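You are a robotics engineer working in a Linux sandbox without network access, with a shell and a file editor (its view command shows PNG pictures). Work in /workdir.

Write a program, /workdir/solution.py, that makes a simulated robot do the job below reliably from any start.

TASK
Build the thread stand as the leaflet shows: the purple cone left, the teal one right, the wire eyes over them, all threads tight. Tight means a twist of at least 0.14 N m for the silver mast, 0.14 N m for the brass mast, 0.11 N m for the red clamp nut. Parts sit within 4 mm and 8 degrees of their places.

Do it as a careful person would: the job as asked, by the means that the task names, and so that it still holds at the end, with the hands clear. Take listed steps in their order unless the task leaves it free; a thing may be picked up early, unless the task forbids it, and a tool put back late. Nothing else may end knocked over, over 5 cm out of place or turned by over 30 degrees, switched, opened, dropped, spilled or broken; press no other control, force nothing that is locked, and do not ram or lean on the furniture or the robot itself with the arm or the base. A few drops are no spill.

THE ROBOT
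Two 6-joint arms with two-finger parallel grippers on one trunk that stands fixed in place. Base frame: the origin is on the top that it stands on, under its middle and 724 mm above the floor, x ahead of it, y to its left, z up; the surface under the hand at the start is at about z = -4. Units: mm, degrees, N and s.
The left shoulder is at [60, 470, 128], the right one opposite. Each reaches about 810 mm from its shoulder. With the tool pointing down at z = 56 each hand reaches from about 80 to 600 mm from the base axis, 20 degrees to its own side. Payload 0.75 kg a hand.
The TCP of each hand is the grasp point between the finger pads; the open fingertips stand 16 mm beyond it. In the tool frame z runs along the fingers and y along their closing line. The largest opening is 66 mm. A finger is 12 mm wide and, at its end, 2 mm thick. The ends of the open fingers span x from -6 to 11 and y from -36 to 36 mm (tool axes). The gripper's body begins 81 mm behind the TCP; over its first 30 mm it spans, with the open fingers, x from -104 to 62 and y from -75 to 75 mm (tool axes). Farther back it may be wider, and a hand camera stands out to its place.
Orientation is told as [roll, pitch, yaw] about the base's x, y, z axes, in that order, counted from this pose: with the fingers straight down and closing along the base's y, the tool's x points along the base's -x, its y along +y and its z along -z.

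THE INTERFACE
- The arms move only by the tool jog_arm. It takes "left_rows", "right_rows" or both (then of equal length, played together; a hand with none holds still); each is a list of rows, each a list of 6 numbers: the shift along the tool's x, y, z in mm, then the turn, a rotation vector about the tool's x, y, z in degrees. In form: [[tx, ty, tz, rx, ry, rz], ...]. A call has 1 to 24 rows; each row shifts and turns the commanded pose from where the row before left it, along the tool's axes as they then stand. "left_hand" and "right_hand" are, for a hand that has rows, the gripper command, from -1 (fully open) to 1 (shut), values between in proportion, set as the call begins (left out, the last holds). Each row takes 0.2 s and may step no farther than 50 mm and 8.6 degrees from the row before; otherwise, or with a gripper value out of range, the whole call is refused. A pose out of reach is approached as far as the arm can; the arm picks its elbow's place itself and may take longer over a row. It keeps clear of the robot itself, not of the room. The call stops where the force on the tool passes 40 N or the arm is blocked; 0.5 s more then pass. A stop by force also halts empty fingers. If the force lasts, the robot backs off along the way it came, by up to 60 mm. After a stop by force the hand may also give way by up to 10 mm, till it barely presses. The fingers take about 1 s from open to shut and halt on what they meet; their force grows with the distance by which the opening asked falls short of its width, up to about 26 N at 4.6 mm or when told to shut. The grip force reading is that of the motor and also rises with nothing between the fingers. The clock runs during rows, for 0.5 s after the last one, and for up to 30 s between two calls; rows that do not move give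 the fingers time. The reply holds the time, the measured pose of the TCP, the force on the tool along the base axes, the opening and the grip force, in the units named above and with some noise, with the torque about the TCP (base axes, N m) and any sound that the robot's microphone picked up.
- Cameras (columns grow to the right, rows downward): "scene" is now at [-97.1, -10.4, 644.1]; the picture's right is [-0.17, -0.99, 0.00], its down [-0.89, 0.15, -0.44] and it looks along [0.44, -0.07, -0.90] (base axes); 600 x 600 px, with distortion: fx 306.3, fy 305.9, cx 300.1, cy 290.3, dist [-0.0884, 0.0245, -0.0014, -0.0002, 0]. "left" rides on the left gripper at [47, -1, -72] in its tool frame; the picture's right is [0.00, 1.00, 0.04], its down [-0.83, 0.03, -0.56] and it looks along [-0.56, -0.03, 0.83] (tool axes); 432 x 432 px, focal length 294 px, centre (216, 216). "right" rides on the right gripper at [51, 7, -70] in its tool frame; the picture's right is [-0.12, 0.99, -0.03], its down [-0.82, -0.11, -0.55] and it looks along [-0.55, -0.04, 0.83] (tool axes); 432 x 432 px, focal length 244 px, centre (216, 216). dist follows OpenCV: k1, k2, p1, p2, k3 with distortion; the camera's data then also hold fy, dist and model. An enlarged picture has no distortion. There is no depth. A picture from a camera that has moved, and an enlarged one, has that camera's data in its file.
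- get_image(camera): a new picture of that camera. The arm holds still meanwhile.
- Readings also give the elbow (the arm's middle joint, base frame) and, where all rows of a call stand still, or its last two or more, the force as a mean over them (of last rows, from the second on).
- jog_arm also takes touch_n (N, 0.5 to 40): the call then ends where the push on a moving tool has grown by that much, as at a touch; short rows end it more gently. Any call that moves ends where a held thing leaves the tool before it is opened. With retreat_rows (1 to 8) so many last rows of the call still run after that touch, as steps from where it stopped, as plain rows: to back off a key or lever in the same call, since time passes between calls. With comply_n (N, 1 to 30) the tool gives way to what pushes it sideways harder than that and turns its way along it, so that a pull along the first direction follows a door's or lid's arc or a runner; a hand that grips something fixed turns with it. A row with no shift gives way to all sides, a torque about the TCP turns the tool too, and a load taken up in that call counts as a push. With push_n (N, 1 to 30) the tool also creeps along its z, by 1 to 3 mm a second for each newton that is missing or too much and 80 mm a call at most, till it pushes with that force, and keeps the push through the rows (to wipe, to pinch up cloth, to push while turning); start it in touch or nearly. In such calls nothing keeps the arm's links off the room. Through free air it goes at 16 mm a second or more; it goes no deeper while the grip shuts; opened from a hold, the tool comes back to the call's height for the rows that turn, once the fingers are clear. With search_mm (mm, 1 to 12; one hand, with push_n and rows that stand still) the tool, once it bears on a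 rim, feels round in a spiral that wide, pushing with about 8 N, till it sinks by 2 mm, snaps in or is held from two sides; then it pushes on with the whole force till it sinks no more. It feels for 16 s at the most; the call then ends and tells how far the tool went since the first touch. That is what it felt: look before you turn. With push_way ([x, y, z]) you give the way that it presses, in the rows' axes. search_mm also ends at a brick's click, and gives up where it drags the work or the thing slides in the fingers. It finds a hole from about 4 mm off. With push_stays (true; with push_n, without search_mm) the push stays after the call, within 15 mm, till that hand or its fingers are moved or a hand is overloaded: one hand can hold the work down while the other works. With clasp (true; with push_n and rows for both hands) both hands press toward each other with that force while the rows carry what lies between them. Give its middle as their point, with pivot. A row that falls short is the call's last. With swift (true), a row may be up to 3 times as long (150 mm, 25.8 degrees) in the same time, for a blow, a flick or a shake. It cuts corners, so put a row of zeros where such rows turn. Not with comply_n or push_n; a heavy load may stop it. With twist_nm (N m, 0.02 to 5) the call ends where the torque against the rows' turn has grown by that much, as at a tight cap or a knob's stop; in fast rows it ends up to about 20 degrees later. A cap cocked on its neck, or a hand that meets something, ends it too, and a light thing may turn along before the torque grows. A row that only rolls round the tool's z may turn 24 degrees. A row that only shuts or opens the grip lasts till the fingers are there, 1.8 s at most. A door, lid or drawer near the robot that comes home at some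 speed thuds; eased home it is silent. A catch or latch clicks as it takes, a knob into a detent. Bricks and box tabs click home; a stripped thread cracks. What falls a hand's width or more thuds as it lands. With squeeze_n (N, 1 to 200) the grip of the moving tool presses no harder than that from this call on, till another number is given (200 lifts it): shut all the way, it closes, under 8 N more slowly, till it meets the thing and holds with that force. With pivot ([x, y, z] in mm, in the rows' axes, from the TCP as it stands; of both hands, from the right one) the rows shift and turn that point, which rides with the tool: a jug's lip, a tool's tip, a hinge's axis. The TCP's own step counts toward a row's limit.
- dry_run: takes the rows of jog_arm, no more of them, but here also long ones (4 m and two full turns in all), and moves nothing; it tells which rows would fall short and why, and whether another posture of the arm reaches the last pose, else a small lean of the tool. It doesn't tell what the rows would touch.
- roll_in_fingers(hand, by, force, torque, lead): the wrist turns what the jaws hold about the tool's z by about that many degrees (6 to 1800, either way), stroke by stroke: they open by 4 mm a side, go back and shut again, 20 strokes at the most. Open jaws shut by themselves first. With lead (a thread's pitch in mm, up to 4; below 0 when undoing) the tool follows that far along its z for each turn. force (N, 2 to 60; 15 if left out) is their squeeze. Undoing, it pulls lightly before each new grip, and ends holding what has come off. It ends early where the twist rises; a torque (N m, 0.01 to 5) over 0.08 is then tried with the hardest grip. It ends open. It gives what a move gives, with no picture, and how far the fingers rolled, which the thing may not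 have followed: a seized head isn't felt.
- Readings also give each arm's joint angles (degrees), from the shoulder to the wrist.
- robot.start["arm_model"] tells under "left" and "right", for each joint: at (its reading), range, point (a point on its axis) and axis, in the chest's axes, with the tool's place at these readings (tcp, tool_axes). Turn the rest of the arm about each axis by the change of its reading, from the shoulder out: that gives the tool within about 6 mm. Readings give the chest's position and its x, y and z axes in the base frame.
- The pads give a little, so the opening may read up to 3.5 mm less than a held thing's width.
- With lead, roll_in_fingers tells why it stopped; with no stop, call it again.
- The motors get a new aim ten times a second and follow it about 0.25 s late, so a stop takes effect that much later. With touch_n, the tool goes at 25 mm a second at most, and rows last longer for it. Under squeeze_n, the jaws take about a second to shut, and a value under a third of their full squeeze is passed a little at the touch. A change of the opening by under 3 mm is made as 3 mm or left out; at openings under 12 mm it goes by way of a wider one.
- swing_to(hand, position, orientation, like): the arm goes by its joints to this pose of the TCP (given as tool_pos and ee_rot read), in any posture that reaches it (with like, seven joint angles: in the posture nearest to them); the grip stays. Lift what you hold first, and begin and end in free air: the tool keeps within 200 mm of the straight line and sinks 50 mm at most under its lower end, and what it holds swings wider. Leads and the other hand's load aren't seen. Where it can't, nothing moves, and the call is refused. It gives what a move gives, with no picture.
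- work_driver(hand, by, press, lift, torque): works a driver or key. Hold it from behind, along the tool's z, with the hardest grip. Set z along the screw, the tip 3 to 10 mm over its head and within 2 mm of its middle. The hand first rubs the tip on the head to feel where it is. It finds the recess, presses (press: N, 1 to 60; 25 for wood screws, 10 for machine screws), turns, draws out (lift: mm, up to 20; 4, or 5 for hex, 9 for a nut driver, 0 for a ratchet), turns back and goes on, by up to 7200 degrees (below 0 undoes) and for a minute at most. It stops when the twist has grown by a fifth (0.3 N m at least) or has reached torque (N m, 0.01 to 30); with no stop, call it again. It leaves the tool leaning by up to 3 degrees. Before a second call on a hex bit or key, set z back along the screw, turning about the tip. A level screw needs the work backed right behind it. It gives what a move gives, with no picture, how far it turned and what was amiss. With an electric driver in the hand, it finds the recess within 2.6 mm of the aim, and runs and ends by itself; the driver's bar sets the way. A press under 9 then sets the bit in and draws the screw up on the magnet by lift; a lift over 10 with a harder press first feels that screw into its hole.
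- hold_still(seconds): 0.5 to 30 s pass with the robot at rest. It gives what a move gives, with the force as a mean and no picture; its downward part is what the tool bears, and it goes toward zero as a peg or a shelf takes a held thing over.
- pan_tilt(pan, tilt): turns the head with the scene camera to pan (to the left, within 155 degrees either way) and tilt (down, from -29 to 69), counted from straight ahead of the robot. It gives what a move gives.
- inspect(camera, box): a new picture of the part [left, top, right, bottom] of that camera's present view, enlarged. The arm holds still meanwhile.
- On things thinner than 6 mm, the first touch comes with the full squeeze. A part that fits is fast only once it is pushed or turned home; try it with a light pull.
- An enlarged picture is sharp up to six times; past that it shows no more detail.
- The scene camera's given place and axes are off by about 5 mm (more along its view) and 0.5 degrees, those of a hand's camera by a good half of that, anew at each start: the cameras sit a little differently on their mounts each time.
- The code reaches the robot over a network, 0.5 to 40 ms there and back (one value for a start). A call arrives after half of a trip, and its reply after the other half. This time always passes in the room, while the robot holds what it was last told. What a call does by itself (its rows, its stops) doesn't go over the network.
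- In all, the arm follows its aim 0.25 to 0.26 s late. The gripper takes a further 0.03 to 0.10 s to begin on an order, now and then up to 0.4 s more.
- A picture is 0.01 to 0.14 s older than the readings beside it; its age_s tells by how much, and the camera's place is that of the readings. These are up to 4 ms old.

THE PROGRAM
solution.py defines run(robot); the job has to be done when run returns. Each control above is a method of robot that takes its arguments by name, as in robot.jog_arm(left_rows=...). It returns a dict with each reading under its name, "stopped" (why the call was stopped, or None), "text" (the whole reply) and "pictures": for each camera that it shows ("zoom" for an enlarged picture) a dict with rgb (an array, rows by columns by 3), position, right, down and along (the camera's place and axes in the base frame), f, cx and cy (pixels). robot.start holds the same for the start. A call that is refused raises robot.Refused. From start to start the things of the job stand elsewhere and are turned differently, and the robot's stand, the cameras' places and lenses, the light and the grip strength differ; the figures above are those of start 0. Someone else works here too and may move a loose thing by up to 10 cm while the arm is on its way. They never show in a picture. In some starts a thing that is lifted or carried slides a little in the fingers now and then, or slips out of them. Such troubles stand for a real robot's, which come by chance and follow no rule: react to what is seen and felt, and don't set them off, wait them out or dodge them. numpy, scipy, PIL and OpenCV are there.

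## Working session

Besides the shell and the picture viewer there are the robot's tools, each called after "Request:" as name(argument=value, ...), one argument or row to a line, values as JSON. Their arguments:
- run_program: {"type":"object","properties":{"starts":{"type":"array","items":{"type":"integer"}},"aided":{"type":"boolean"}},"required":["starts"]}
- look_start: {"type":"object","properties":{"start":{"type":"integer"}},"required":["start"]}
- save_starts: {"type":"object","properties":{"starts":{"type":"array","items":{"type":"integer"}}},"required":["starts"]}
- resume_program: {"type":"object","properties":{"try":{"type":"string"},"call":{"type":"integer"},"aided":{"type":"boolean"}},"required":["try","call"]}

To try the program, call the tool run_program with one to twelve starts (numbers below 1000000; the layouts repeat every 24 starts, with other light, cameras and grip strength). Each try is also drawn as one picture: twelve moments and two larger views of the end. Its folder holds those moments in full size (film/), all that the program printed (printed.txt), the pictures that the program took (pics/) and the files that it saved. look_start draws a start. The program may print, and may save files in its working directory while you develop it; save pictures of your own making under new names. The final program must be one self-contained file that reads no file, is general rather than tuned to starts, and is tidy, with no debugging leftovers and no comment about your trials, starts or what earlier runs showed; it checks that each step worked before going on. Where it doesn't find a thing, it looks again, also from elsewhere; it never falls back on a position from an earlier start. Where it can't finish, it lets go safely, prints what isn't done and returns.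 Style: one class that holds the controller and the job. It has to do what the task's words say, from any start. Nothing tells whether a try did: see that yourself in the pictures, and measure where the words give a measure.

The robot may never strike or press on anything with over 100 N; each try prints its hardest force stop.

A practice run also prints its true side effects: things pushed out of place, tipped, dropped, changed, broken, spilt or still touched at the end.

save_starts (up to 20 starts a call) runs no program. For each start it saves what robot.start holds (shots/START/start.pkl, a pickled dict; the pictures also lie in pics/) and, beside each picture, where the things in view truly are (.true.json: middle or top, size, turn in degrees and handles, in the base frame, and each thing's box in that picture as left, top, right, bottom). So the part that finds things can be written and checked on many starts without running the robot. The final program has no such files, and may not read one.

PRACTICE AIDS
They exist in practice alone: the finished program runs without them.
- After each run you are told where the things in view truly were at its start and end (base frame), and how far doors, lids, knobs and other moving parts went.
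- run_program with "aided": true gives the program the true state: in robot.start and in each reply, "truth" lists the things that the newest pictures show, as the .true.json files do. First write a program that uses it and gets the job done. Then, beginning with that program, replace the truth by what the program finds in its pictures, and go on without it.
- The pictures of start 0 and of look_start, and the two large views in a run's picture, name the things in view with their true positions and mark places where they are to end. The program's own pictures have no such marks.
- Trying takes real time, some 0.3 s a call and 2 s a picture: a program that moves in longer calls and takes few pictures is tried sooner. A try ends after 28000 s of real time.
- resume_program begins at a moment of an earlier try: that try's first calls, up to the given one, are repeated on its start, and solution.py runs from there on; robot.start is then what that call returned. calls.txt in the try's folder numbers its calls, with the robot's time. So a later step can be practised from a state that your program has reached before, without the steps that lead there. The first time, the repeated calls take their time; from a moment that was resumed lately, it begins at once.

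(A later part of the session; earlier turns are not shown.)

```bash
cd /workdir; cat dev/src/a_head.py; cat dev/src/b_filter.py
```

```text
"""Builds the thread stand: masts, spindles, saucers, cones, guide bar and clamp nut.

Every part has an outline model. One Kalman filter matches the models to the edges in the
pictures of all three cameras, and so learns the places of the parts together with the errors
of the arms and the cameras. The world frame is the top of the parts board. Its unit is the
millimetre of the models; the robot is scaled to it, since the kit's true size is not known.
"""
import re
from functools import cache
from itertools import product
from types import SimpleNamespace as Bag

import cv2
import numpy as np
from scipy.linalg import block_diag
from scipy.sparse.csgraph import dijkstra
from scipy.spatial import cKDTree
from scipy.spatial.distance import cdist
from scipy.spatial.transform import Rotation

DEG = np.pi / 180
SAME = np.eye(4)


# ---------------------------------------------------------------- rigid motions

def pose(position=(0, 0, 0), axes=np.eye(3)):
    position, axes = np.asarray(position, float), np.asarray(axes, float)
    out = np.zeros(np.broadcast_shapes(position.shape[:-1], axes.shape[:-2]) + (4, 4))
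    out[..., :3, :3], out[..., :3, 3], out[..., 3, 3] = axes, position, 1
    return out


def shift(x=0, y=0, z=0):
    return pose([x, y, z])


def spin(axis, angle):
    """Turn about the x, y or z axis; the angle may be an array."""
    i, j = {"x": (1, 2), "y": (2, 0), "z": (0, 1)}[axis]
    out = np.tile(SAME, np.shape(angle) + (1, 1))
    out[..., i, i] = out[..., j, j] = np.cos(angle)
    out[..., j, i], out[..., i, j] = np.sin(angle), -np.sin(angle)
    return out


def motion(step):
    """Pose from a shift and a rotation vector."""
    step = np.asarray(step, float)
    return pose(step[..., :3], Rotation.from_rotvec(step[..., 3:]).as_matrix())


def step_of(place):
    return np.r_[place[:3, 3], Rotation.from_matrix(place[:3, :3]).as_rotvec()]


def rows_through(tools):
    """The rows of a jog from the first of some tool poses through the others."""
    return np.array([step_of(step) for step in inv(tools[:-1]) @ tools[1:]]) / spread(1, 1)


def between(start, end, count):
    """Poses on the straight way from one pose to another, without the first."""
    return start @ motion(np.arange(1, count + 1)[:, None] / count * step_of(inv(start) @ end))


def inv(place):
    return np.linalg.inv(place)


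def turned(place, vectors):
    return np.asarray(vectors, float) @ np.swapaxes(place[..., :3, :3], -1, -2)


def carry(place, points):
    origin = place[..., :3, 3] if np.ndim(points) == 1 else place[..., None, :3, 3]
    return turned(place, points) + origin


def scaled(place, factor):
    return pose(place[..., :3, 3] * factor, place[..., :3, :3])


def adjoint(place):
    """Maps a small step in the axes of a pose to a twist about the world's origin."""
    axes = place[:3, :3]
    return np.block([[axes, np.cross(place[:3, 3], axes.T).T], [np.zeros((3, 3)), axes]])


def length(vectors):
    return np.sqrt(np.einsum("...i,...i", vectors, vectors))


def unit(vectors):
    return vectors / (length(vectors)[..., None] + 1e-12)


def grid(*ranges):
    return np.stack(np.meshgrid(*ranges, indexing="ij"), -1).reshape(-1, len(ranges)).astype(float)


def ranked(entries):
    return sorted(entries, key=lambda entry: -entry.score)


def spread(mm, degrees):
    return np.r_[np.ones(3) * mm, np.ones(3) * degrees * DEG]


def lean(place):
    """Angle between a pose's z axis and the vertical, in degrees."""
    return np.arccos(np.clip(place[..., 2, 2], -1, 1)) / DEG


def alike(places, other, degrees):
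    """Tells which poses are turned by less than so much from another one."""
    return (places * other)[..., :3, :3].sum((-1, -2)) > 1 + 2 * np.cos(degrees * DEG)


def heading(place):
    """A pose's turn about the vertical."""
    return np.arctan2(place[1, 0] - place[0, 1], place[0, 0] + place[1, 1])


DOWN = spin("y", np.pi)


# ---------------------------------------------------------------- solids

def lathe(profile, at=SAME):
    """Solid of revolution; the profile runs anticlockwise in (radius, height)."""
    corners = np.array(profile, float)
    way = unit(np.diff(corners, axis=0))
    return Bag(round=True, at=at, corners=corners, normals=way[:, ::-1] * [1, -1])


def prism(polygon, low, high, at=SAME):
    """Upright solid over a convex, anticlockwise polygon."""
    corners = np.array(polygon, float)
    way = unit(np.roll(corners, -1, 0) - corners)
    return Bag(round=False, at=at, corners=corners, normals=way[:, ::-1] * [1, -1],
               low=low, high=high)


def block(half_x, half_y, low, high, at=SAME):
    return prism(np.array([(-1, -1), (1, -1), (1, 1), (-1, 1)]) * [half_x, half_y], low, high, at)


def rounded(corners):
    """Polygon from corners given as (x, y, radius)."""
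    points, out = np.array(corners, float)[:, :2], []
    for i, (_, _, radius) in enumerate(corners):
        into = unit(points[i] - points[i - 1])
        bend = np.arccos(into @ unit(points[(i + 1) % len(points)] - points[i]))
        centre = points[i] + radius * (into[::-1] * [-1, 1] - into * np.tan(bend / 2))
        angles = np.arctan2(-into[0], into[1]) + np.linspace(0, bend, 5)
        out.extend(centre + radius * np.c_[np.cos(angles), np.sin(angles)])
    return out


def ring(radius, height, gap):
    angles = np.linspace(0, 2 * np.pi, max(int(2 * np.pi * radius / gap), 4), endpoint=False)
    cos, sin = np.cos(angles), np.sin(angles)
    return np.c_[radius * cos, radius * sin, 0 * cos + height], np.c_[-sin, cos, 0 * cos]


def line(start, end, gap):
    start, way = np.asarray(start, float), np.subtract(end, start)
    count = int(length(way) / gap + 0.7)
    return start + (np.arange(count)[:, None] + 0.5) / max(count, 1) * way, \
        np.tile(unit(way), (count, 1))


def edges(solid, eye, gap):
    """Points and tangents on those rims and silhouettes of a solid that face an eye."""
    corners, normals, found = solid.corners, solid.normals, [np.zeros((2, 0, 3))]
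    if solid.round:
        for i, (radius, height) in enumerate(corners[1:-1]):
            points, ways = ring(radius, height, gap)
            sight = np.c_[points[:, :2] @ eye[:2] / radius - radius, eye[2] - points[:, 2]]
            facing = (sight @ normals[i:i + 2].T).max(1) > 0
            found.append((points[facing], ways[facing]))
        for low, high, (out, up) in zip(corners, corners[1:], normals):
            if out > 0.05:
                cos = (low[0] - up / out * (eye[2] - low[1])) / (length(eye[:2]) + 1e-9)
                for side in (1, -1) if abs(cos) < 1 else ():
                    angle = np.arctan2(eye[1], eye[0]) + side * np.arccos(cos)
                    plane = np.array([[np.cos(angle), np.sin(angle), 0], [0, 0, 1]])
                    found.append(line(low @ plane, high @ plane, gap))
    else:
        facing = ((eye[:2] - corners) * normals).sum(1) > 0
        for i, (one, two) in enumerate(zip(corners, np.roll(corners, -1, 0))):
            for height, open_to in ((solid.low, eye[2] < solid.low),
                                    (solid.high, eye[2] > solid.high)):
                if facing[i] or open_to:
                    found.append(line([*one, height], [*two, height], gap))
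            if facing[i] != facing[i - 1] or facing[i] and normals[i] @ normals[i - 1] < 0.5:
                found.append(line([*one, solid.low], [*one, solid.high], gap))
    return tuple(np.vstack(column) for column in zip(*found))


def outline_of(solids, eye, gap):
    """The edges of several solids, in their common frame."""
    found = [edges(solid, carry(inv(solid.at), eye), gap) for solid in solids]
    return (np.vstack([carry(solid.at, points) for solid, (points, _) in zip(solids, found)]),
            np.vstack([turned(solid.at, ways) for solid, (_, ways) in zip(solids, found)]))


def hides(solid, points, eye):
    """Tells for which of the points the solid stands in the line of sight."""
    points, eye = carry(inv(solid.at), points), carry(inv(solid.at), eye)
    far, way = length(eye - points)[:, None], unit(eye - points)
    corners, normals, near = solid.corners, solid.normals, 1.5
    with np.errstate(all="ignore"):
        if not solid.round:
            faces = np.vstack([np.c_[normals, np.zeros(len(normals))], [0, 0, 1], [0, 0, -1]])
            levels = np.r_[(normals * corners).sum(1), solid.high, -solid.low] - 0.1
            rate = way @ faces.T
            hit = (levels - points @ faces.T) / rate
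            return np.where(rate < 0, hit, near).max(1).clip(near) < \
                np.minimum(np.where(rate >= 0, hit, far), far).min(1)
        out, up = normals.T
        level = (normals * corners[:-1]).sum(1) - up * points[:, 2:]
        rate = -up * way[:, 2:]
        a = out ** 2 * (way[:, :2] ** 2).sum(1)[:, None] - rate ** 2
        b = out ** 2 * (way[:, :2] * points[:, :2]).sum(1)[:, None] - level * rate
        c = out ** 2 * (points[:, :2] ** 2).sum(1)[:, None] - level ** 2
        hit = (np.sqrt(b * b - a * c + 1e-9) * [[[1]], [[-1]]] - b) / a
        spot = points[:, None] + hit[..., None] * way[:, None]
        spot = np.stack([np.hypot(spot[..., 0], spot[..., 1]), spot[..., 2]], -1) - corners[:-1]
        sides = np.diff(corners, axis=0)
        share = (spot * sides).sum(-1) / (sides ** 2).sum(1)
        return ((hit > near) & (hit < far) & (abs(share - 0.5) <= 0.5)
                & (abs((spot * normals).sum(-1)) < 0.01)).any((0, 2))


def behind_balls(balls, points, eye):
    """Tells for which of the points one of the balls stands in the line of sight."""
    way, centres = unit(points - eye), balls[:, :3] - eye
    along = way @ centres.T
    nearest = np.clip(along, 0, length(points - eye)[:, None])
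    return (length(centres) ** 2 + nearest * (nearest - 2 * along) < balls[:, 3] ** 2).any(1)


def skin(solids, gap):
    """Points all over the surface of some solids."""
    cloud = []
    for solid in solids:
        corners = solid.corners
        if solid.round:
            rims = np.vstack([corners] + [line(a, b, gap)[0] for a, b in zip(corners, corners[1:])])
            points = np.vstack([ring(radius, height, gap)[0] for radius, height in rims])
        else:
            rim = np.vstack([corners] + [line(a, b, gap)[0]
                                         for a, b in zip(corners, np.roll(corners, -1, 0))])
            top = grid(*map(np.arange, rim.min(0), rim.max(0), (gap, gap)))
            top = top[(((top[:, None] - corners) * solid.normals).sum(2) < 0).all(1)]
            points = np.vstack([np.c_[top, np.full(len(top), solid.high)]]
                               + [np.c_[rim, np.full(len(rim), height)]
                                  for height in np.r_[solid.low:solid.high:gap, solid.high]])
        cloud.append(carry(solid.at, points))
    return np.vstack(cloud)


# ---------------------------------------------------------------- the kit

TABLE = -11.3
BOARD = (133.0, 313.3)
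LEAFLET_FACING = np.array([-0.81, 0, 0.59])  # it leans back from the board's far edge
LEAFLET_LEFT, TABLE_END = -100, 300
FOOT_PLACE = shift(45.4)
PEGS = [shift(85.3, y) for y in (152.4, -152.4)]  # the board's holders for the masts
PLATE, STUD_X, STUD_TOP = 13.7, 35.6, 28.0
BOSS_X, BOSS_Y, BOSS_TOP = -26.2, 57.2, 33.8
SILVER_TOP, BRASS_TOP, BAR_TOP = 101.9, 94.3, 11.6


def mast(shoulder, top):
    return [lathe([(0, 0), (11.7, 0), (11.7, 19.9), (7.5, 19.9), (7.5, shoulder),
                   (2.8, shoulder), (2.8, top), (0, top)])]


SHAPES = {
    "board": [block(*BOARD, TABLE, -1), block(129.9, 310.2, -1.1, 0)]
    + [block(14.9, 14.9, 0, 18.7, shift(-86, y)) for y in (171.5, -171.5)]
    + [lathe([(0, 0), (3.3, 0), (3.3, 9.4), (0, 9.4)], peg) for peg in PEGS],
    "foot": [prism(rounded([(-64.2, -99.7, 18), (11.4, -99.7, 27), (63.9, -28.4, 15),
                            (63.9, 28.4, 15), (11.4, 99.7, 27), (-64.2, 99.7, 18)]), 0, PLATE),
             lathe([(2.9, PLATE), (2.9, STUD_TOP), (0, STUD_TOP)], shift(STUD_X))]
    + [lathe([(0, PLATE), (13.1, PLATE), (13.1, BOSS_TOP), (7.4, BOSS_TOP), (5.8, BOSS_TOP - 1.6),
              (5.8, PLATE)], shift(BOSS_X, y)) for y in (BOSS_Y, -BOSS_Y)],
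    "silver": mast(SILVER_TOP, 115.7),
    "brass": mast(BRASS_TOP, 117.7),
    "spindle": [lathe([(0, 0), (3.9, 0), (5.7, 1.8), (5.7, 117.1), (3.9, 118.9), (0, 118.9)])],
    "saucer": [lathe([(6.3, 2), (6.3, 0), (24, 0), (27.8, 3), (28, 13.3), (26.4, 13.3), (26, 3.8),
                      (6.3, 3.8), (6.3, 2)])],
    "cone": [lathe([(6.5, 12), (11.3, 0), (22.8, 0), (22.2, 10.3), (24.2, 12.4), (17.4, 87.6),
                    (10.1, 91.7), (10.1, 101), (6.5, 101), (6.5, 12)])],
    "bar": [block(11.3, 74.1, 0, BAR_TOP), lathe([(4, BAR_TOP), (3.4, BAR_TOP), (3.4, 0)])]
    + [lathe([(0.9, 11.3), (0.9, 52.5)], shift(0, y, 6) @ spin("y", -90 * DEG))
       for y in (BOSS_Y, -BOSS_Y)]
    + [lathe([(6.4, -0.5), (7.3, 0), (5.5, 0), (6.4, -0.5)], shift(-59.1, y, 6))
       for y in (BOSS_Y, -BOSS_Y)],
    "nut": [lathe([(0, 0), (12.7, 0), (12.7, 12.8), (11.9, 16.1), (10, 18), (0, 18)])],
}

# Where the fingers take a part, its width there, and how far beyond the TCP that spot lies.
GRIPS = {name: Bag(height=height, width=width, depth=depth) for name, height, width, depth in (
    ("silver", 64, 15, 0), ("brass", 60, 15, 0), ("collar", 11, 23.4, 8), ("spindle", 90, 11.4, 0),
    ("saucer", 8, 56, 10.5), ("cone", 54, 40.9, 5), ("bar", 6.5, 22.6, 11.5),
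    ("nut", 7.5, 25.4, 11), ("flutes", 11, 25.4, 11))}

# What each part sits on and where. Then, as heights over that place, where it starts to go on,
# where it is surely on, where the hand lets it go and where its thread catches. Last, its pitch
# and how well it has to be aimed.
SEATS = {name: Bag(on=on, at=np.array(at), entry=entry, started=started, release=release,
                   thread=thread, pitch=pitch, aim=aim)
         for name, on, at, entry, started, release, thread, pitch, aim in (
    ("silver", "foot", (STUD_X, 0, PLATE + 2.4), 11.9, 8.3, 2.1, 3.6, 1.25, 0.8),
    ("brass", "silver", (0, 0, SILVER_TOP + 1.2), 12.6, 9, 2.1, 3.6, 1.25, 0.8),
    ("spindle", "foot", (BOSS_X, BOSS_Y, 15.4), 18.4, 14.4, -1.5, 0, 0, 1),
    ("saucer", "spindle", (0, 0, 18.6), 100.3, 96.3, 0.8, 0, 0, 1),
    ("cone", "spindle", (0, 0, 22.6), 96.3, 92.3, 0, 0, 0, 1.5),
    ("bar", "brass", (0, 0, BRASS_TOP), 23.4, 20.4, 0, 0, 0, 0.7),
    ("nut", "brass", (0, 0, BRASS_TOP + BAR_TOP), 11.8, 8.8, 3, 6.9, 1, 0.7))}
NOTCH = 7.5  # degrees between the grips of a stroke
SHORT_STROKE = 8  # notches

# How a thread is tightened: where the fingers hold it, at which tilts and how hard. It is tight
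# once the wrist has read the least twist (the task's, plus its own friction) and the flutes force
# the fingers so far apart, once it reads the steady twist over three notches, or once it reads the
# most. The nut gets less than the masts, so that it does not turn them, and the bar with them.
MAST_FINISH = Bag(spot=GRIPS["collar"], tilts=(28, 38), squeeze=200,
                  apart=1.1, least=0.14 + 0.08, steady=0.28, most=0.42)
< truncated lines 335-425 >
...oints - LIMITS[:, 0], LIMITS[:, 1] - joints).min(-1) / DEG


def grips(spot, tilt, headings):
    """Tool poses round a part's axis that lean from it by some degrees, in the part's frame."""
    height = spot.height + np.copysign(3 * np.sin(tilt * DEG), np.cos(tilt * DEG))
    return shift(z=height) @ spin("z", np.asarray(headings) * DEG) @ spin("y", -tilt * DEG) \
        @ DOWN @ shift(z=-spot.depth)


def gape(spot):
    """The opening with which the fingers pass over a part."""
    return min(spot.width + 18, OPEN)


def weight_on(joints):
    """Rough torque of the arm's own weight on each joint, in N m."""
    frames = links(joints)
    spots, axes = np.stack([frame[..., :3, 3] for frame in frames], -2), joint_axes(frames)
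    torque = 0
    for link, newtons, along in ((1, 8, 200), (2, 7.5, 180), (4, 7, 90)):
        lever = carry(frames[link], [0, 0, along])[..., None, :] - spots
        torque += (np.cross(lever, [0, 0, -newtons]) * axes).sum(-1) * (np.arange(6) <= link)
    return torque / 1000


def sag(joints):
    """How far the joints hang from their aim."""
    return weight_on(joints) * np.array([0, 0.19, 0.17, 0.4, 0.4, 0]) * DEG


def stiction(joints):
    """How far the aim has to lead before the joints follow."""
    return (np.array([0.27, 0.25, 0.25, 0.18, 0.16, 0.2]) + 0.065 * abs(weight_on(joints))) * DEG


def hand_balls(opening):
    """The fingers, the gripper and its cameras as balls (x, y, z, radius) in the tool frame."""
    balls = [(0, y, -98, 21) for y in np.linspace(-60, 60, 7)]
    balls += [(0, 0, -135, 36), (0, 0, -170, 36), (52, 0, -82, 17), (32, 0, -100, 17),
              (-45, 0, -135, 20), (-85, 0, -140, 35)]
    for z in (13, 8, 2, -5, -14, -25, -38, -54, -70):
        radius, half = np.clip(1 + 0.18 * (16 - z), 3, 14), min(6 + 0.28 * (16 - z), 24)
        across = np.linspace(radius / 2 - half, half - radius / 2, int(1.4 * half / radius) + 1)
        balls += [(x, side * (opening / 2 + radius - 1.5), z, radius)
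                  for x in across for side in (1, -1)]
    return np.array(balls)


# ---------------------------------------------------------------- pictures

SURE, LIKELY = 0.62, 0.45  # shares of a part's outline that lie on edges


def camera_pose(picture):
    axes = np.c_[picture["right"], picture["down"], picture["along"]]
    return pose(picture["position"], Rotation.from_matrix(axes).as_matrix())


def coloured(rgb, colour):
    """Mask of the pixels that have a colour; the picture's brightest areas count as white."""
    image = cv2.GaussianBlur(rgb.astype(np.float32), (0, 0), 1)
    light = image.mean(2)
    white = np.median(image[light >= np.percentile(light, 85)], 0)
    hue, saturation, value = cv2.split(cv2.cvtColor(image / white, cv2.COLOR_RGB2HSV))
    middle, tolerance, dullest, richest, darkest, brightest = COLOURS[colour]
    return ((abs((hue - middle + 180) % 360 - 180) <= tolerance)
            & (saturation >= dullest) & (saturation <= richest)
            & (value >= darkest) & (value <= brightest)).astype(np.float32)


def gradients(image):
    """Colour gradients; differences of hue count more than those of light."""
    image = np.log(cv2.GaussianBlur(image.astype(np.float32), (0, 0), 0.8) + 40)
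    image = 2.5 * image - 1.5 * image.mean(2, keepdims=True)
    return cv2.Sobel(image, -1, 1, 0) / 4, cv2.Sobel(image, -1, 0, 1) / 4


def edge_field(view, shrink):
    """Edge directions of the shrunk picture as complex numbers of the doubled angle."""
    if shrink not in view.fields:
        dx, dy = gradients(cv2.resize(view.rgb, None, fx=1 / shrink, fy=1 / shrink,
                                      interpolation=cv2.INTER_AREA))
        slope = dx + 1j * dy
        view.fields[shrink] = (slope ** 2).sum(2) / ((abs(slope) ** 2).sum(2) + 0.005)
    return view.fields[shrink]


def pixels(view, points):
    """Pixels of points that are given in the camera's frame."""
    density = view.focal / np.maximum(points[..., 2], 1)
    return np.stack([view.centre[k] + density * points[..., k] for k in (0, 1)], -1)


def pixel_normals(points, ways):
    return unit(np.cross(points, ways)[..., :2])


def values_at(image, spots):
    """The image's values at some pixels; zero outside it."""
    x, y = np.moveaxis(np.rint(spots).astype(np.int32), -1, 0)
    inside = (x >= 0) & (y >= 0) & (x < image.shape[1]) & (y < image.shape[0])
    return image.ravel()[(y * image.shape[1] + x) * inside] * inside


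def edge_score(view, points, ways, grain):
    """How well the points of many outlines (camera frame) agree with the edges within a grain."""
    shrink = max(1, round(grain * view.focal / max(np.median(points[:, 0, 2]), 40)))
    normals = pixel_normals(points if ways.ndim == 3 else points.mean(0), ways)
    field = values_at(edge_field(view, shrink), (pixels(view, points) + 0.5) / shrink - 0.5)
    return (field * (normals[..., 0] - 1j * normals[..., 1]) ** 2).real


def balanced(scores):
    """One score for each outline, high only where all its stretches agree."""
    return np.mean([piece.mean(1).clip(0) ** 0.5 for piece in np.array_split(scores, 8, 1)], 0)


def edges_near(view, spots, normals, reach):
    """Offsets and strengths of the four best edges along each normal."""
    steps = np.arange(-reach - 1, reach + 2)
    where = (spots[:, None] + steps[:, None] * normals[:, None]).astype(np.float32)
    dx, dy, light = (cv2.remap(image, where, None, cv2.INTER_LINEAR)
                     for image in (*view.slopes, view.light))
    nx, ny = normals.T[..., None, None]
    across, along = length(dx * nx + dy * ny), length(dy * nx - dx * ny)
    strength = ((across - 0.025) / 0.08).clip(0, 1) * (2 - 4 * along / (across + 1e-6)).clip(0, 1)
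    before, here, after = ((across * light)[:, k:k + len(steps) - 2] for k in range(3))
    peak = (here > before) & (here >= after)
    bend = np.minimum(before - 2 * here + after, -1e-6)
    offsets = steps[1:-1] + peak * 0.5 * (before - after) / bend
    strength = strength[:, 1:-1] * peak
    best = np.argsort(-strength, 1)[:, :4]
    return np.take_along_axis(offsets, best, 1), np.take_along_axis(strength, best, 1)


def measure(outline, reach):
    """Filter rows of a projected outline, with the edges within so many millimetres of it."""
    view, local = outline.view, outline.local
    density, normals = view.focal / local[:, 2], pixel_normals(local, outline.along)
    span = int(np.clip(reach * np.median(density), 2, 40) + 1)
    offsets, strengths = edges_near(view, pixels(view, local), normals, span)
    pull = np.c_[normals, -(normals * local[:, :2]).sum(1) / local[:, 2]] * density[:, None]
    weight = min(1, (6 + outline.thing.radius / 8) / len(local))
    return (np.c_[pull, np.cross(local, pull)] @ outline.slopes, offsets, strengths,
            reach * density / 2, np.hypot(0.5, 0.3 * density), np.full(len(local), weight))


class ThreadStandBuilder:
    """The controller and the job."""

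    def __init__(self, robot):
        self.robot, self.unknowns, self.cov = robot, [], np.zeros((0, 0))
        self.scale = self.unknown(np.ones(1), [0.03])
        self.base = self.unknown(SAME, np.zeros(6))
        self.head = self.new_camera("scene", None, spread(6, 0.6))
        self.arms = [self.new_arm("left", 1), self.new_arm("right", -1)]
        self.things = []
        self.board = self.new_thing("parts board", "board")
        self.foot = self.new_thing("foot", "foot")
        self.parts = [self.new_thing(*entry) for entry in (
            ("silver mast", "silver", "grey"), ("brass mast", "brass", "yellow"),
            ("spindle", "spindle", "wood"), ("spindle", "spindle", "wood"),
            ("saucer", "saucer", "black"), ("saucer", "saucer", "black"),
            ("purple cone", "cone", "purple", 1), ("teal cone", "cone", "teal", -1),
            ("guide bar", "bar", "black"), ("clamp nut", "nut", "red"))]
        self.brass, self.bar = self.parts[1], self.parts[-2]
        self.allowed_skew, self.slackened = 2.5, False

    def new_camera(self, name, holder, sigma):
        picture = self.robot.start["pictures"][name]
        link = inv(holder.reading if holder else SAME) @ camera_pose(picture)
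        return Bag(name=name, holder=holder, link=link, own=self.unknown(SAME, sigma),
                   size=len(picture["rgb"]), focal=picture["f"],
                   centre=np.array([picture["cx"], picture["cy"]]),
                   bulge=picture.get("dist", (0, 0))[:2])

    def new_arm(self, name, side):
        arm = Bag(name=name, side=side, shoulder=shift(60, side * 470, 127.8), lead=np.zeros(6),
                  root=self.unknown(SAME, spread(7, 0.4)), play=self.unknown(SAME, PLAY),
                  offsets=self.unknown(np.zeros(6), np.array([1, 1, 1, 2.5, 2.5, 2.5]) * DEG),
                  flex=self.unknown(np.zeros(6), np.array([0, 0.15, 0.25, 0.5, 0.5, 0]) * DEG))
        arm.rest = joints_for(shift(170, -side * 70, 122) @ spin("z", -side * 82 * DEG)
                              @ spin("y", -30 * DEG) @ DOWN)
        self.read(arm, self.robot.start)
        arm.camera = self.new_camera(name, arm, spread(3, 0.3))
        return arm

    def new_thing(self, name, kind, colour=None, side=0):
        cloud = skin(SHAPES[kind], 7 if kind == "board" else 4)
        middle = (cloud.min(0) + cloud.max(0)) / 2
        self.things.append(Bag(
            name=name, kind=kind, colour=colour, side=side, solids=SHAPES[kind], cloud=cloud,
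            middle=middle, radius=length(cloud - middle).max(), own=self.unknown(SAME, np.zeros(6)),
            holder=None, known=False, tight=False, tried=[]))
        return self.things[-1]

    def read(self, arm, reply):
        axes = Rotation.from_euler("xyz", reply[arm.name + "_ee_rot"], degrees=True).as_matrix()
        arm.reading = pose(reply[arm.name + "_tool_pos"], axes) @ DOWN
        arm.joints = joints_for(inv(arm.shoulder) @ arm.reading)
        arm.opening = reply[arm.name + "_grip_width"]
        arm.twist = -arm.reading[:3, 2] @ reply[arm.name + "_ft_torque"]

    # ------------------------------------------------------------ the filter

    def unknown(self, value, sigma):
        """Adds a pose or a vector to the filter's state."""
        start, self.cov = len(self.cov), block_diag(self.cov, np.diag(np.square(sigma)))
        self.unknowns.append(Bag(value=value, span=slice(start, len(self.cov))))
        return self.unknowns[-1]

    def nudge(self, step):
        for item in self.unknowns:
            part = step[item.span]
            item.value = item.value @ motion(part) if item.value.ndim == 2 else item.value + part

    def doubt(self, item, sigma, about=SAME, keep=1.0):
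        """Adds uncertainty to a pose, along the axes of a frame that is given from that pose."""
        noise = adjoint(about) * sigma
        self.cov[item.span] *= keep
        self.cov[:, item.span] *= keep
        self.cov[item.span, item.span] += noise @ noise.T

    def cov_root(self):
        return np.linalg.cholesky(self.cov + 1e-10 * np.eye(len(self.cov)))

    def belief(self):
        return [item.value for item in self.unknowns], self.cov.copy()

    def believe(self, belief):
        for item, value in zip(self.unknowns, belief[0]):
            item.value = value
        self.cov = belief[1].copy()

    def suppose(self, thing, place, sigma, holder=None, about=None):
        """Starts a thing's estimate afresh: loose, or riding in a hand or on the foot."""
        thing.known, thing.holder = True, holder
        thing.own.value = inv(self.place(holder) if holder else SAME) @ place
        about = pose(place[:3, 3]) if about is None else about
        self.doubt(thing.own, sigma, inv(place) @ about, keep=0)

    def extend(self, frame, link, item):
        """Goes on from a frame along a piece of the robot and through an uncertain pose."""
        place, slopes = frame[0], frame[1].copy()
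        slopes[:3, self.scale.span.start] += turned(place, link[:3, 3])
        place = place @ scaled(link, self.scale.value) @ item.value
        slopes[:, item.span] = adjoint(place)
        return place, slopes

    def frame(self, item):
        """The world pose of a tool, camera or thing, and its twists by each state variable."""
        world = SAME, np.zeros((6, len(self.cov)))
        base = self.extend(world, SAME, self.base)
        if hasattr(item, "solids"):
            return self.extend(self.frame(item.holder) if item.holder else world, SAME, item.own)
        if hasattr(item, "focal"):
            mount = self.frame(item.holder) if item.holder else base
            return self.extend(mount, item.link, item.own)
        root, slopes = self.extend(base, item.shoulder, item.root)
        torque = weight_on(item.joints)
        bones = np.array(links(item.joints + item.offsets.value + item.flex.value * torque))
        placed = root @ scaled(bones, self.scale.value)
        axes = joint_axes(placed)
        slopes[:, item.offsets.span] = np.c_[np.cross(placed[:, :3, 3], axes), axes].T
        slopes[:, item.flex.span] = slopes[:, item.offsets.span] * torque
        return self.extend((root, slopes), bones[-1], item.play)

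    def place(self, item):
        return self.frame(item)[0]

    def middle(self, thing):
        return carry(self.place(thing), thing.middle)

    def cloud(self, thing):
        return carry(self.place(thing), thing.cloud)

    def root(self, arm):
        return self.base.value @ scaled(arm.shoulder, self.scale.value) @ arm.root.value

    def joints_at(self, arm, tool):
        """The joint readings at which the tool truly is at the given world poses."""
        joints = joints_for(scaled(inv(self.root(arm)) @ tool @ inv(arm.play.value),
                                   1 / self.scale.value))
        return joints - arm.offsets.value - arm.flex.value * weight_on(joints - arm.offsets.value)

    def bones(self, arm, joints):
        """World frames of the joints at the given readings; the last is the tool's."""
        joints = joints + arm.offsets.value + arm.flex.value * weight_on(joints)
        frames = self.root(arm) @ scaled(np.array(links(joints)), self.scale.value)
        frames[-1] = frames[-1] @ arm.play.value
        return frames

    def fixed(self, balls):
        """Balls of the robot's trunk as balls in the world."""
        balls = balls * self.scale.value
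        return np.c_[carry(self.base.value, balls[:, :3]), balls[:, 3]]

    def body(self, arm, joints, hand):
        """The arm and the given balls of its hand as balls in the world."""
        frames = self.bones(arm, joints)
        pieces = [(frames[link], balls * self.scale.value)
                  for link, balls in (*ARM_BALLS.items(), (5, hand))]
        centres = np.concatenate([carry(frame, balls[:, :3]) for frame, balls in pieces], -2)
        radii = np.concatenate([balls[:, 3:] for _, balls in pieces])
        return np.concatenate([centres, radii + 0 * centres[..., :1]], -1)
```

```bash
cd /workdir; cat dev/src/c_vision.py
```

```text
    # ------------------------------------------------------------ seeing

    def view(self, camera, centre=None, radius=0):
        """A camera's whole picture, or one enlarged around a ball in the world."""
        if centre is None:
            picture = self.robot.get_image(camera=camera.name)["pictures"][camera.name]
        else:
            local = carry(inv(self.place(camera)), centre)
            depth = max(local[2], 1)
            ray = np.clip(local[:2] / depth, -1.3, 1.3)
            ray *= 1 + np.dot(camera.bulge, (ray @ ray) ** np.array([1, 2]))
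            half = np.clip(radius * camera.focal / depth, camera.size / 12, camera.size / 2 - 2)
            middle = np.clip(camera.centre + camera.focal * ray, half, camera.size - half)
            box = np.r_[middle - half, middle + half].round(1).tolist()
            picture = self.robot.inspect(camera=camera.name, box=box)["pictures"]["zoom"]
        if arm := camera.holder:
            arm.reading = camera_pose(picture) @ inv(camera.link)
            arm.joints = joints_for(inv(arm.shoulder) @ arm.reading)
        else:
            camera.link = camera_pose(picture)
        rgb = np.ascontiguousarray(picture["rgb"], np.uint8)
        return Bag(camera=camera, rgb=rgb, focal=picture["f"], fields={}, slopes=gradients(rgb),
                   centre=np.array([picture["cx"], picture["cy"]]) - 0.5,
                   light=cv2.GaussianBlur(rgb.mean(2, dtype=np.float32), (0, 0), 0.8) + 40)

    def visible(self, view, points):
        """Tells which world points are in a picture and hidden by no thing and no arm."""
        camera = self.place(view.camera)
        eye, local = camera[:3, 3], carry(inv(camera), points)
        seen = (local[:, 2] > 20) & (abs(pixels(view, local) / len(view.rgb) - 0.5) < 0.485).all(1)
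        for arm in self.arms:
            balls = self.body(arm, arm.joints, hand_balls(arm.opening))
            ahead = carry(inv(camera), balls[:, :3])[:, 2] > balls[:, 3]
            seen[seen] = ~behind_balls(balls[ahead], points[seen], eye)
        for thing in self.things:
            if thing.known:
                back = inv(self.place(thing))
                inside, from_eye = carry(back, points), carry(back, eye)
                ball = np.r_[thing.middle, thing.radius]
                near = seen & behind_balls(ball[None], inside, from_eye)
                for solid in thing.solids if near.any() else ():
                    seen[near] &= ~hides(solid, inside[near], from_eye)
        return seen

    def outlines(self, views, things, gap=5):
        """What each picture should show of each thing, as points some pixels apart."""
        found = []
        for view in views:
            eye, drawn = self.place(view.camera)[:3, 3], []
            for thing in things:
                place = self.place(thing)
                from_eye = carry(inv(place), eye)
                apart = gap * length(from_eye - thing.middle) / view.focal
                points, ways = outline_of(thing.solids, from_eye, max(apart, thing.radius / 50, 1))
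                drawn.append((points, ways, carry(place, points)))
            seen = np.split(self.visible(view, np.vstack([entry[2] for entry in drawn])),
                            np.cumsum([len(entry[0]) for entry in drawn]))
            found += [Bag(view=view, thing=thing, points=points[keep], ways=ways[keep])
                      for thing, (points, ways, _), keep in zip(things, drawn, seen)
                      if keep.sum() > 5]
        return found

    def project(self, outlines):
        """Brings outlines into their cameras' frames, with their twists by the state."""
        for outline in outlines:
            camera, camera_slopes = self.frame(outline.view.camera)
            place, slopes = self.frame(outline.thing)
            outline.local = carry(inv(camera) @ place, outline.points)
            outline.along = turned(inv(camera) @ place, outline.ways)
            outline.slopes = adjoint(inv(camera)) @ (slopes - camera_slopes)

    def search(self, views, things):
        """Moves the estimate to where the outlines match best, by sampling its uncertainty."""
        outlines, root = self.outlines(views, things), self.cov_root()
        self.project(outlines)
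        for outline in outlines:
            stride = 1 + len(outline.local) // (30 + int(outline.thing.radius / 3))
            outline.local, outline.along = outline.local[::stride], outline.along[::stride]
            twists = (outline.slopes @ root).T[:, None]
            outline.moves = twists[..., :3] + np.cross(twists[..., 3:], outline.local)
            outline.turns = np.cross(twists[..., 3:], outline.along)
        if not outlines:
            return
        moves = np.hstack([outline.moves.reshape(len(root), -1) for outline in outlines])
        sizes, axes = np.linalg.eigh(moves @ moves.T / moves.shape[1])
        sizes, axes = sizes[-9:], axes[:, -9:]
        mean, cov, random = np.zeros(9), np.eye(9), np.random.default_rng(0)
        for _ in range(12):
            blur = np.sqrt(sizes @ np.diag(cov))
            if blur < 0.7:
                break
            tries = random.multivariate_normal(mean, 1.5 * cov, 1500)
            score, steps = -0.5 * (tries ** 2).sum(1), tries @ axes.T
            for outline in outlines:
                points = outline.local + np.tensordot(steps, outline.moves, 1)
                ways = outline.along + np.tensordot(steps, outline.turns, 1)
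                score += edge_score(outline.view, points, ways, np.clip(blur / 2.5, 0.8, 8)).sum(1)
            best = tries[np.argsort(-score)[:25]]
            mean, cov = best[:12].mean(0), 0.85 * np.cov(best.T) + 0.15 * cov
        self.nudge(root @ axes @ mean)

    def fit(self, views, things, reaches=(4, 2.5, 1.5)):
        """Updates the filter with the edges found near the outlines, and rates each match."""
        outlines, root = self.outlines(views, things), self.cov_root()
        total, information = np.zeros(len(root)), np.eye(len(root))
        for reach in reaches if outlines else ():
            self.project(outlines)
            columns = zip(*(measure(outline, reach) for outline in outlines))
            rows, offsets, strengths, wide, fine, weights = map(np.concatenate, columns)
            rows, step = rows @ root, np.zeros(len(root))
            for share in (1, 0.75, 0.5, 0.25, 0, 0):
                sigma = fine * np.maximum(wide / fine, 1) ** share
                odds = strengths * np.exp(-0.5 * ((offsets.T - rows @ step) / sigma).T ** 2)
                trust = odds.sum(1) / (odds.sum(1) + 0.15)
                wanted = (odds * offsets).sum(1) / (odds.sum(1) + 1e-12)
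                weighted = rows.T * (weights * trust / sigma ** 2)
                information = np.eye(len(root)) + weighted @ rows
                step = np.linalg.solve(information, weighted @ wanted - total)
            total += step
            self.nudge(root @ step)
        self.cov = root @ np.linalg.solve(information, root.T)
        self.rate(outlines, things)

    def rate(self, outlines, things):
        """Notes for each thing how many outline points show, and which share of them on edges."""
        self.project(outlines)
        for thing in things:
            hits = [[]]
            for outline in outlines:
                if outline.thing is thing:
                    _, offsets, strengths, _, fine, _ = measure(outline, 1)
                    close = abs(offsets) < 1.8 * fine[:, None]
                    hits.append((np.minimum(2 * strengths, 1) * close).max(1))
            hits = np.concatenate(hits)
            thing.shown, thing.match = len(hits), hits.sum() / max(len(hits), 1)

    def look(self, things, centre, radius, cameras, wide=()):
        """Updates the filter from enlarged pictures of a place, and from some whole pictures."""
        views = [self.view(camera) for camera in wide]
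        views += [self.view(camera, centre, radius) for camera in cameras]
        self.search(views, things)
        self.fit(views, things)
        return views

    def track(self, views, thing, sigma, about=SAME):
        """Follows a thing that has shifted by some multiple of sigma, if that fits better."""
        for factor in (3, 7):
            before, match = self.belief(), thing.match
            self.doubt(thing.own, factor * sigma, about)
            self.search(views, [thing])
            self.fit(views, [thing])
            if thing.match < max(match + 0.04, LIKELY):
                self.believe(before)
                thing.match = match
            if thing.match > SURE:
                break

    def reconsider(self, views, thing, places):
        """Fits a thing afresh from several poses, and keeps the estimate that matches best."""
        before = self.belief()
        best = Bag(score=thing.match + 0.04, match=thing.match, belief=before)
        for place in places:
            centre = pose(carry(place, thing.middle))
            self.suppose(thing, place, spread(3, 12), thing.holder, centre)
            self.fit(views, [thing], (5, 3))
            self.fit(views, [thing], (2.5, 1.5))
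            if thing.shown > 60 and thing.match > best.score:
                best = Bag(score=thing.match, match=thing.match, belief=self.belief())
            self.believe(before)
        self.believe(best.belief)
        thing.match = best.match

    # ------------------------------------------------------------ finding

    def scan(self, view, solids, spots):
        """The spot and the heading at which some level solids fit a picture's edges best."""
        camera, found = self.place(view.camera), []
        points, ways = outline_of(solids, camera[:3, 3] - spots.mean(0), 25)
        for yaw in np.arange(-60, 60, 2) * DEG:
            places = pose(spots) @ spin("z", yaw)
            seen = inv(camera) @ places
            scores = edge_score(view, carry(seen, points), turned(seen, ways), 6).sum(1)
            found.append(Bag(score=scores.max(), place=places[scores.argmax()]))
        return ranked(found)[0].place

    def find_board(self):
        """Seeks the board, which fixes the world frame, and the foot; tells whether both show."""
        both, self.base.value = [self.board, self.foot], SAME
        view = self.view(self.head, (240, 0, 0), 560)
        plates = [self.board.solids[0], prism(self.foot.solids[0].corners, 0, PLATE, FOOT_PLACE)]
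        spots = grid(range(100, 450, 8), range(-240, 240, 8), [7])
        self.base.value = inv(self.scan(view, plates, spots))
        self.doubt(self.base, spread(8, 2) * (1, 1, 1, 0.1, 0.1, 1), keep=0)
        self.suppose(self.board, SAME, np.zeros(6))
        self.suppose(self.foot, FOOT_PLACE, PUSH)
        self.search([view], both)
        self.fit([view], both, (12, 8, 4))
        self.fit([self.view(self.head, (0, y, 0), 170) for y in (0, 190, -190)], both)
        if self.foot.match < 0.4:
            view = self.view(self.head, FOOT_PLACE[:3, 3], 250)
            spots = grid(range(-70, 160, 5), range(-120, 120, 5), [0])
            self.suppose(self.foot, self.scan(view, self.foot.solids, spots), 3 * PUSH)
            self.fit([view], [self.foot], (8, 4, 2))
        return min(self.board.match, self.foot.match) >= 0.3

    def ground(self, points):
        """Height of the table, the board or the foot's plate under some points."""
        plate, on_foot = self.foot.solids[0], carry(inv(self.place(self.foot)), points)
        levels = (plate.normals * plate.corners).sum(1)
        inside = (on_foot[..., :2] @ plate.normals.T < levels).all(-1)
        return np.where(inside, PLATE, np.where((abs(points[..., :2]) < BOARD).all(-1), 0, TABLE))

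    def sightings(self, view, thing, turns):
        """Scored poses at which a picture shows a part's colour and outline, at rest."""
        camera, mask, found = self.place(view.camera), coloured(view.rgb, thing.colour), []
        spots = grid(np.arange(-290, 250, 2.5), np.arange(-560, 560, 2.5), [0])
        spots[:, 2] = self.ground(spots)
        spots = spots[room_behind(spots, 20) > 0]
        heights = [-turned(turn, thing.cloud - thing.middle)[:, 2].min() for turn in turns]
        local = carry(inv(camera), spots + [0, 0, heights[0]])
        wide = int((80 if thing.kind == "bar" else 16) * view.focal / np.median(length(local))) + 1
        spots = spots[values_at(cv2.blur(mask, (wide, wide)), pixels(view, local)) > 0.15]
        pole = self.fixed(POLE_BALLS[:11])
        spots = spots[~behind_balls(pole, spots + [0, 0, heights[0]], camera[:3, 3])]
        body = skin(thing.solids[:1], 4)
        body = 0.8 * body[::len(body) // 20] + 0.2 * body.mean(0) - thing.middle
        cells = np.floor(spots[:, :2] / 80) @ [1, 100]
        for cell, (turn, height) in product(np.unique(cells), zip(turns, heights)):
            middles = spots[cells == cell] + [0, 0, height]
            local, facing = carry(inv(camera), middles)[:, None], inv(camera) @ turn
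            tint = values_at(mask, pixels(view, local + turned(facing, body))).mean(1)
            keep = tint > (0.25 if thing.radius < 40 else 0.5)
            if keep.any():
                eye = turned(inv(turn), camera[:3, 3] - middles[keep].mean(0)) + thing.middle
                points, ways = outline_of(thing.solids, eye, 5)
                shown = ~hides(thing.solids[0], points, eye)
                points = local[keep] + turned(facing, points[shown] - thing.middle)
                scores = edge_score(view, points, turned(facing, ways[shown]), 1.7)
                scores = balanced(scores) * np.minimum(tint[keep], 0.7) ** 0.5
                best = np.argsort(-scores)[:10]
                found += [Bag(score=score, bonus=0, view=view, middle=middle, turn=turn)
                          for score, middle in zip(scores[best], middles[keep][best])]
        return ranked(found)[:3000]

    def examine(self, view, thing, guess):
        """Fits a guessed pose to a picture, and slides it along the line of sight till it rests."""
        self.suppose(thing, guess, spread(3, 5), about=pose(carry(guess, thing.middle)))
        self.fit([view], [thing], (5, 3, 2))
        place, sight = self.place(thing), self.middle(thing) - self.place(view.camera)[:3, 3]
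        upright = lean(place) < 8
        if upright:
            place = pose(self.middle(thing)) @ spin("z", heading(place)) @ pose(-thing.middle)
        places = pose(np.arange(25, -25, -0.5)[:, None] * sight / min(sight[2], -30)) @ place
        clouds = carry(places, thing.cloud)
        resting = places[abs((clouds[..., 2] - self.ground(clouds)).min(1)).argmin()]
        self.suppose(thing, resting, spread(1, 2) * (3, 3, 1, 1, 1, 2) * (1 if upright else 2))
        self.fit([view], [thing])

    def guesses(self, thing, views, fallen, vacant):
        """The three poses, clear of the other parts, at which some pictures show a part best."""
        before, turns, picks = self.belief(), attitudes(thing.kind, fallen), []
        for guess in ranked(sum((self.sightings(view, thing, turns) for view in views), [])):
            guess.place = pose(guess.middle) @ guess.turn @ pose(-thing.middle)
            if len(picks) < 16 and all(length(guess.middle - pick.middle) > 12
                                       or lean(inv(guess.turn) @ pick.turn) > 18 for pick in picks):
                if vacant(guess.place):
                    picks.append(guess)
        for pick in picks:
            self.examine(pick.view, thing, pick.place)
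            pick.score, pick.place = thing.match * min(thing.shown / 30, 1), self.place(thing)
            self.believe(before)
        return ranked(picks)[:3]

    def find(self, thing, views, least=LIKELY):
        """Seeks a loose part where it is likely, then all over some pictures; tells if it shows.

        The silver mast mirrors what is around it, so a faint outline will do if it is on a peg.
        """
        others = cKDTree(np.vstack([self.cloud(other) for other in self.parts
                                    if other.known and other is not thing] + [(0, 0, 1e4)]))

        def vacant(place):
            return np.median(others.query(carry(place, thing.cloud[::9]))[0]) > 5

        hints = [(self.place(thing), 0)] if thing.known else []
        if thing.kind == "silver" and self.brass.known:
            hints += [(peg, 0.15) for peg in PEGS if vacant(peg)]
        hints = [Bag(score=1, place=place, bonus=bonus, view=views[0]) for place, bonus in hints]
        before, best = self.belief(), Bag(score=least, belief=None)
        for fallen in (None, False, True):
            for pick in hints if fallen is None else self.guesses(thing, views, fallen, vacant):
                if pick.score > best.score - 0.15:
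                    middle = carry(pick.place, thing.middle)
                    close = self.view(pick.view.camera, middle, thing.radius + 25)
                    self.examine(close, thing, pick.place)
                    score = thing.match + pick.bonus
                    if thing.shown > 30 and score > best.score and vacant(self.place(thing)):
                        best = Bag(score=score, belief=self.belief())
                    self.believe(before)
            if best.score > SURE:
                break
        thing.known, thing.holder = best.belief is not None, None
        self.believe(best.belief or before)
        return thing.known

    def overview(self, camera):
        """Enlarged pictures that cover as much of the table as a camera sees."""
        centres = grid((-110, 90), (360, 120, -120, -360), [30])
        if camera.holder:
            centres = centres[np.argsort(-unit(carry(inv(self.place(camera)), centres))[:, 2])[:4]]
        return [self.view(camera, centre, 185) for centre in centres]
```

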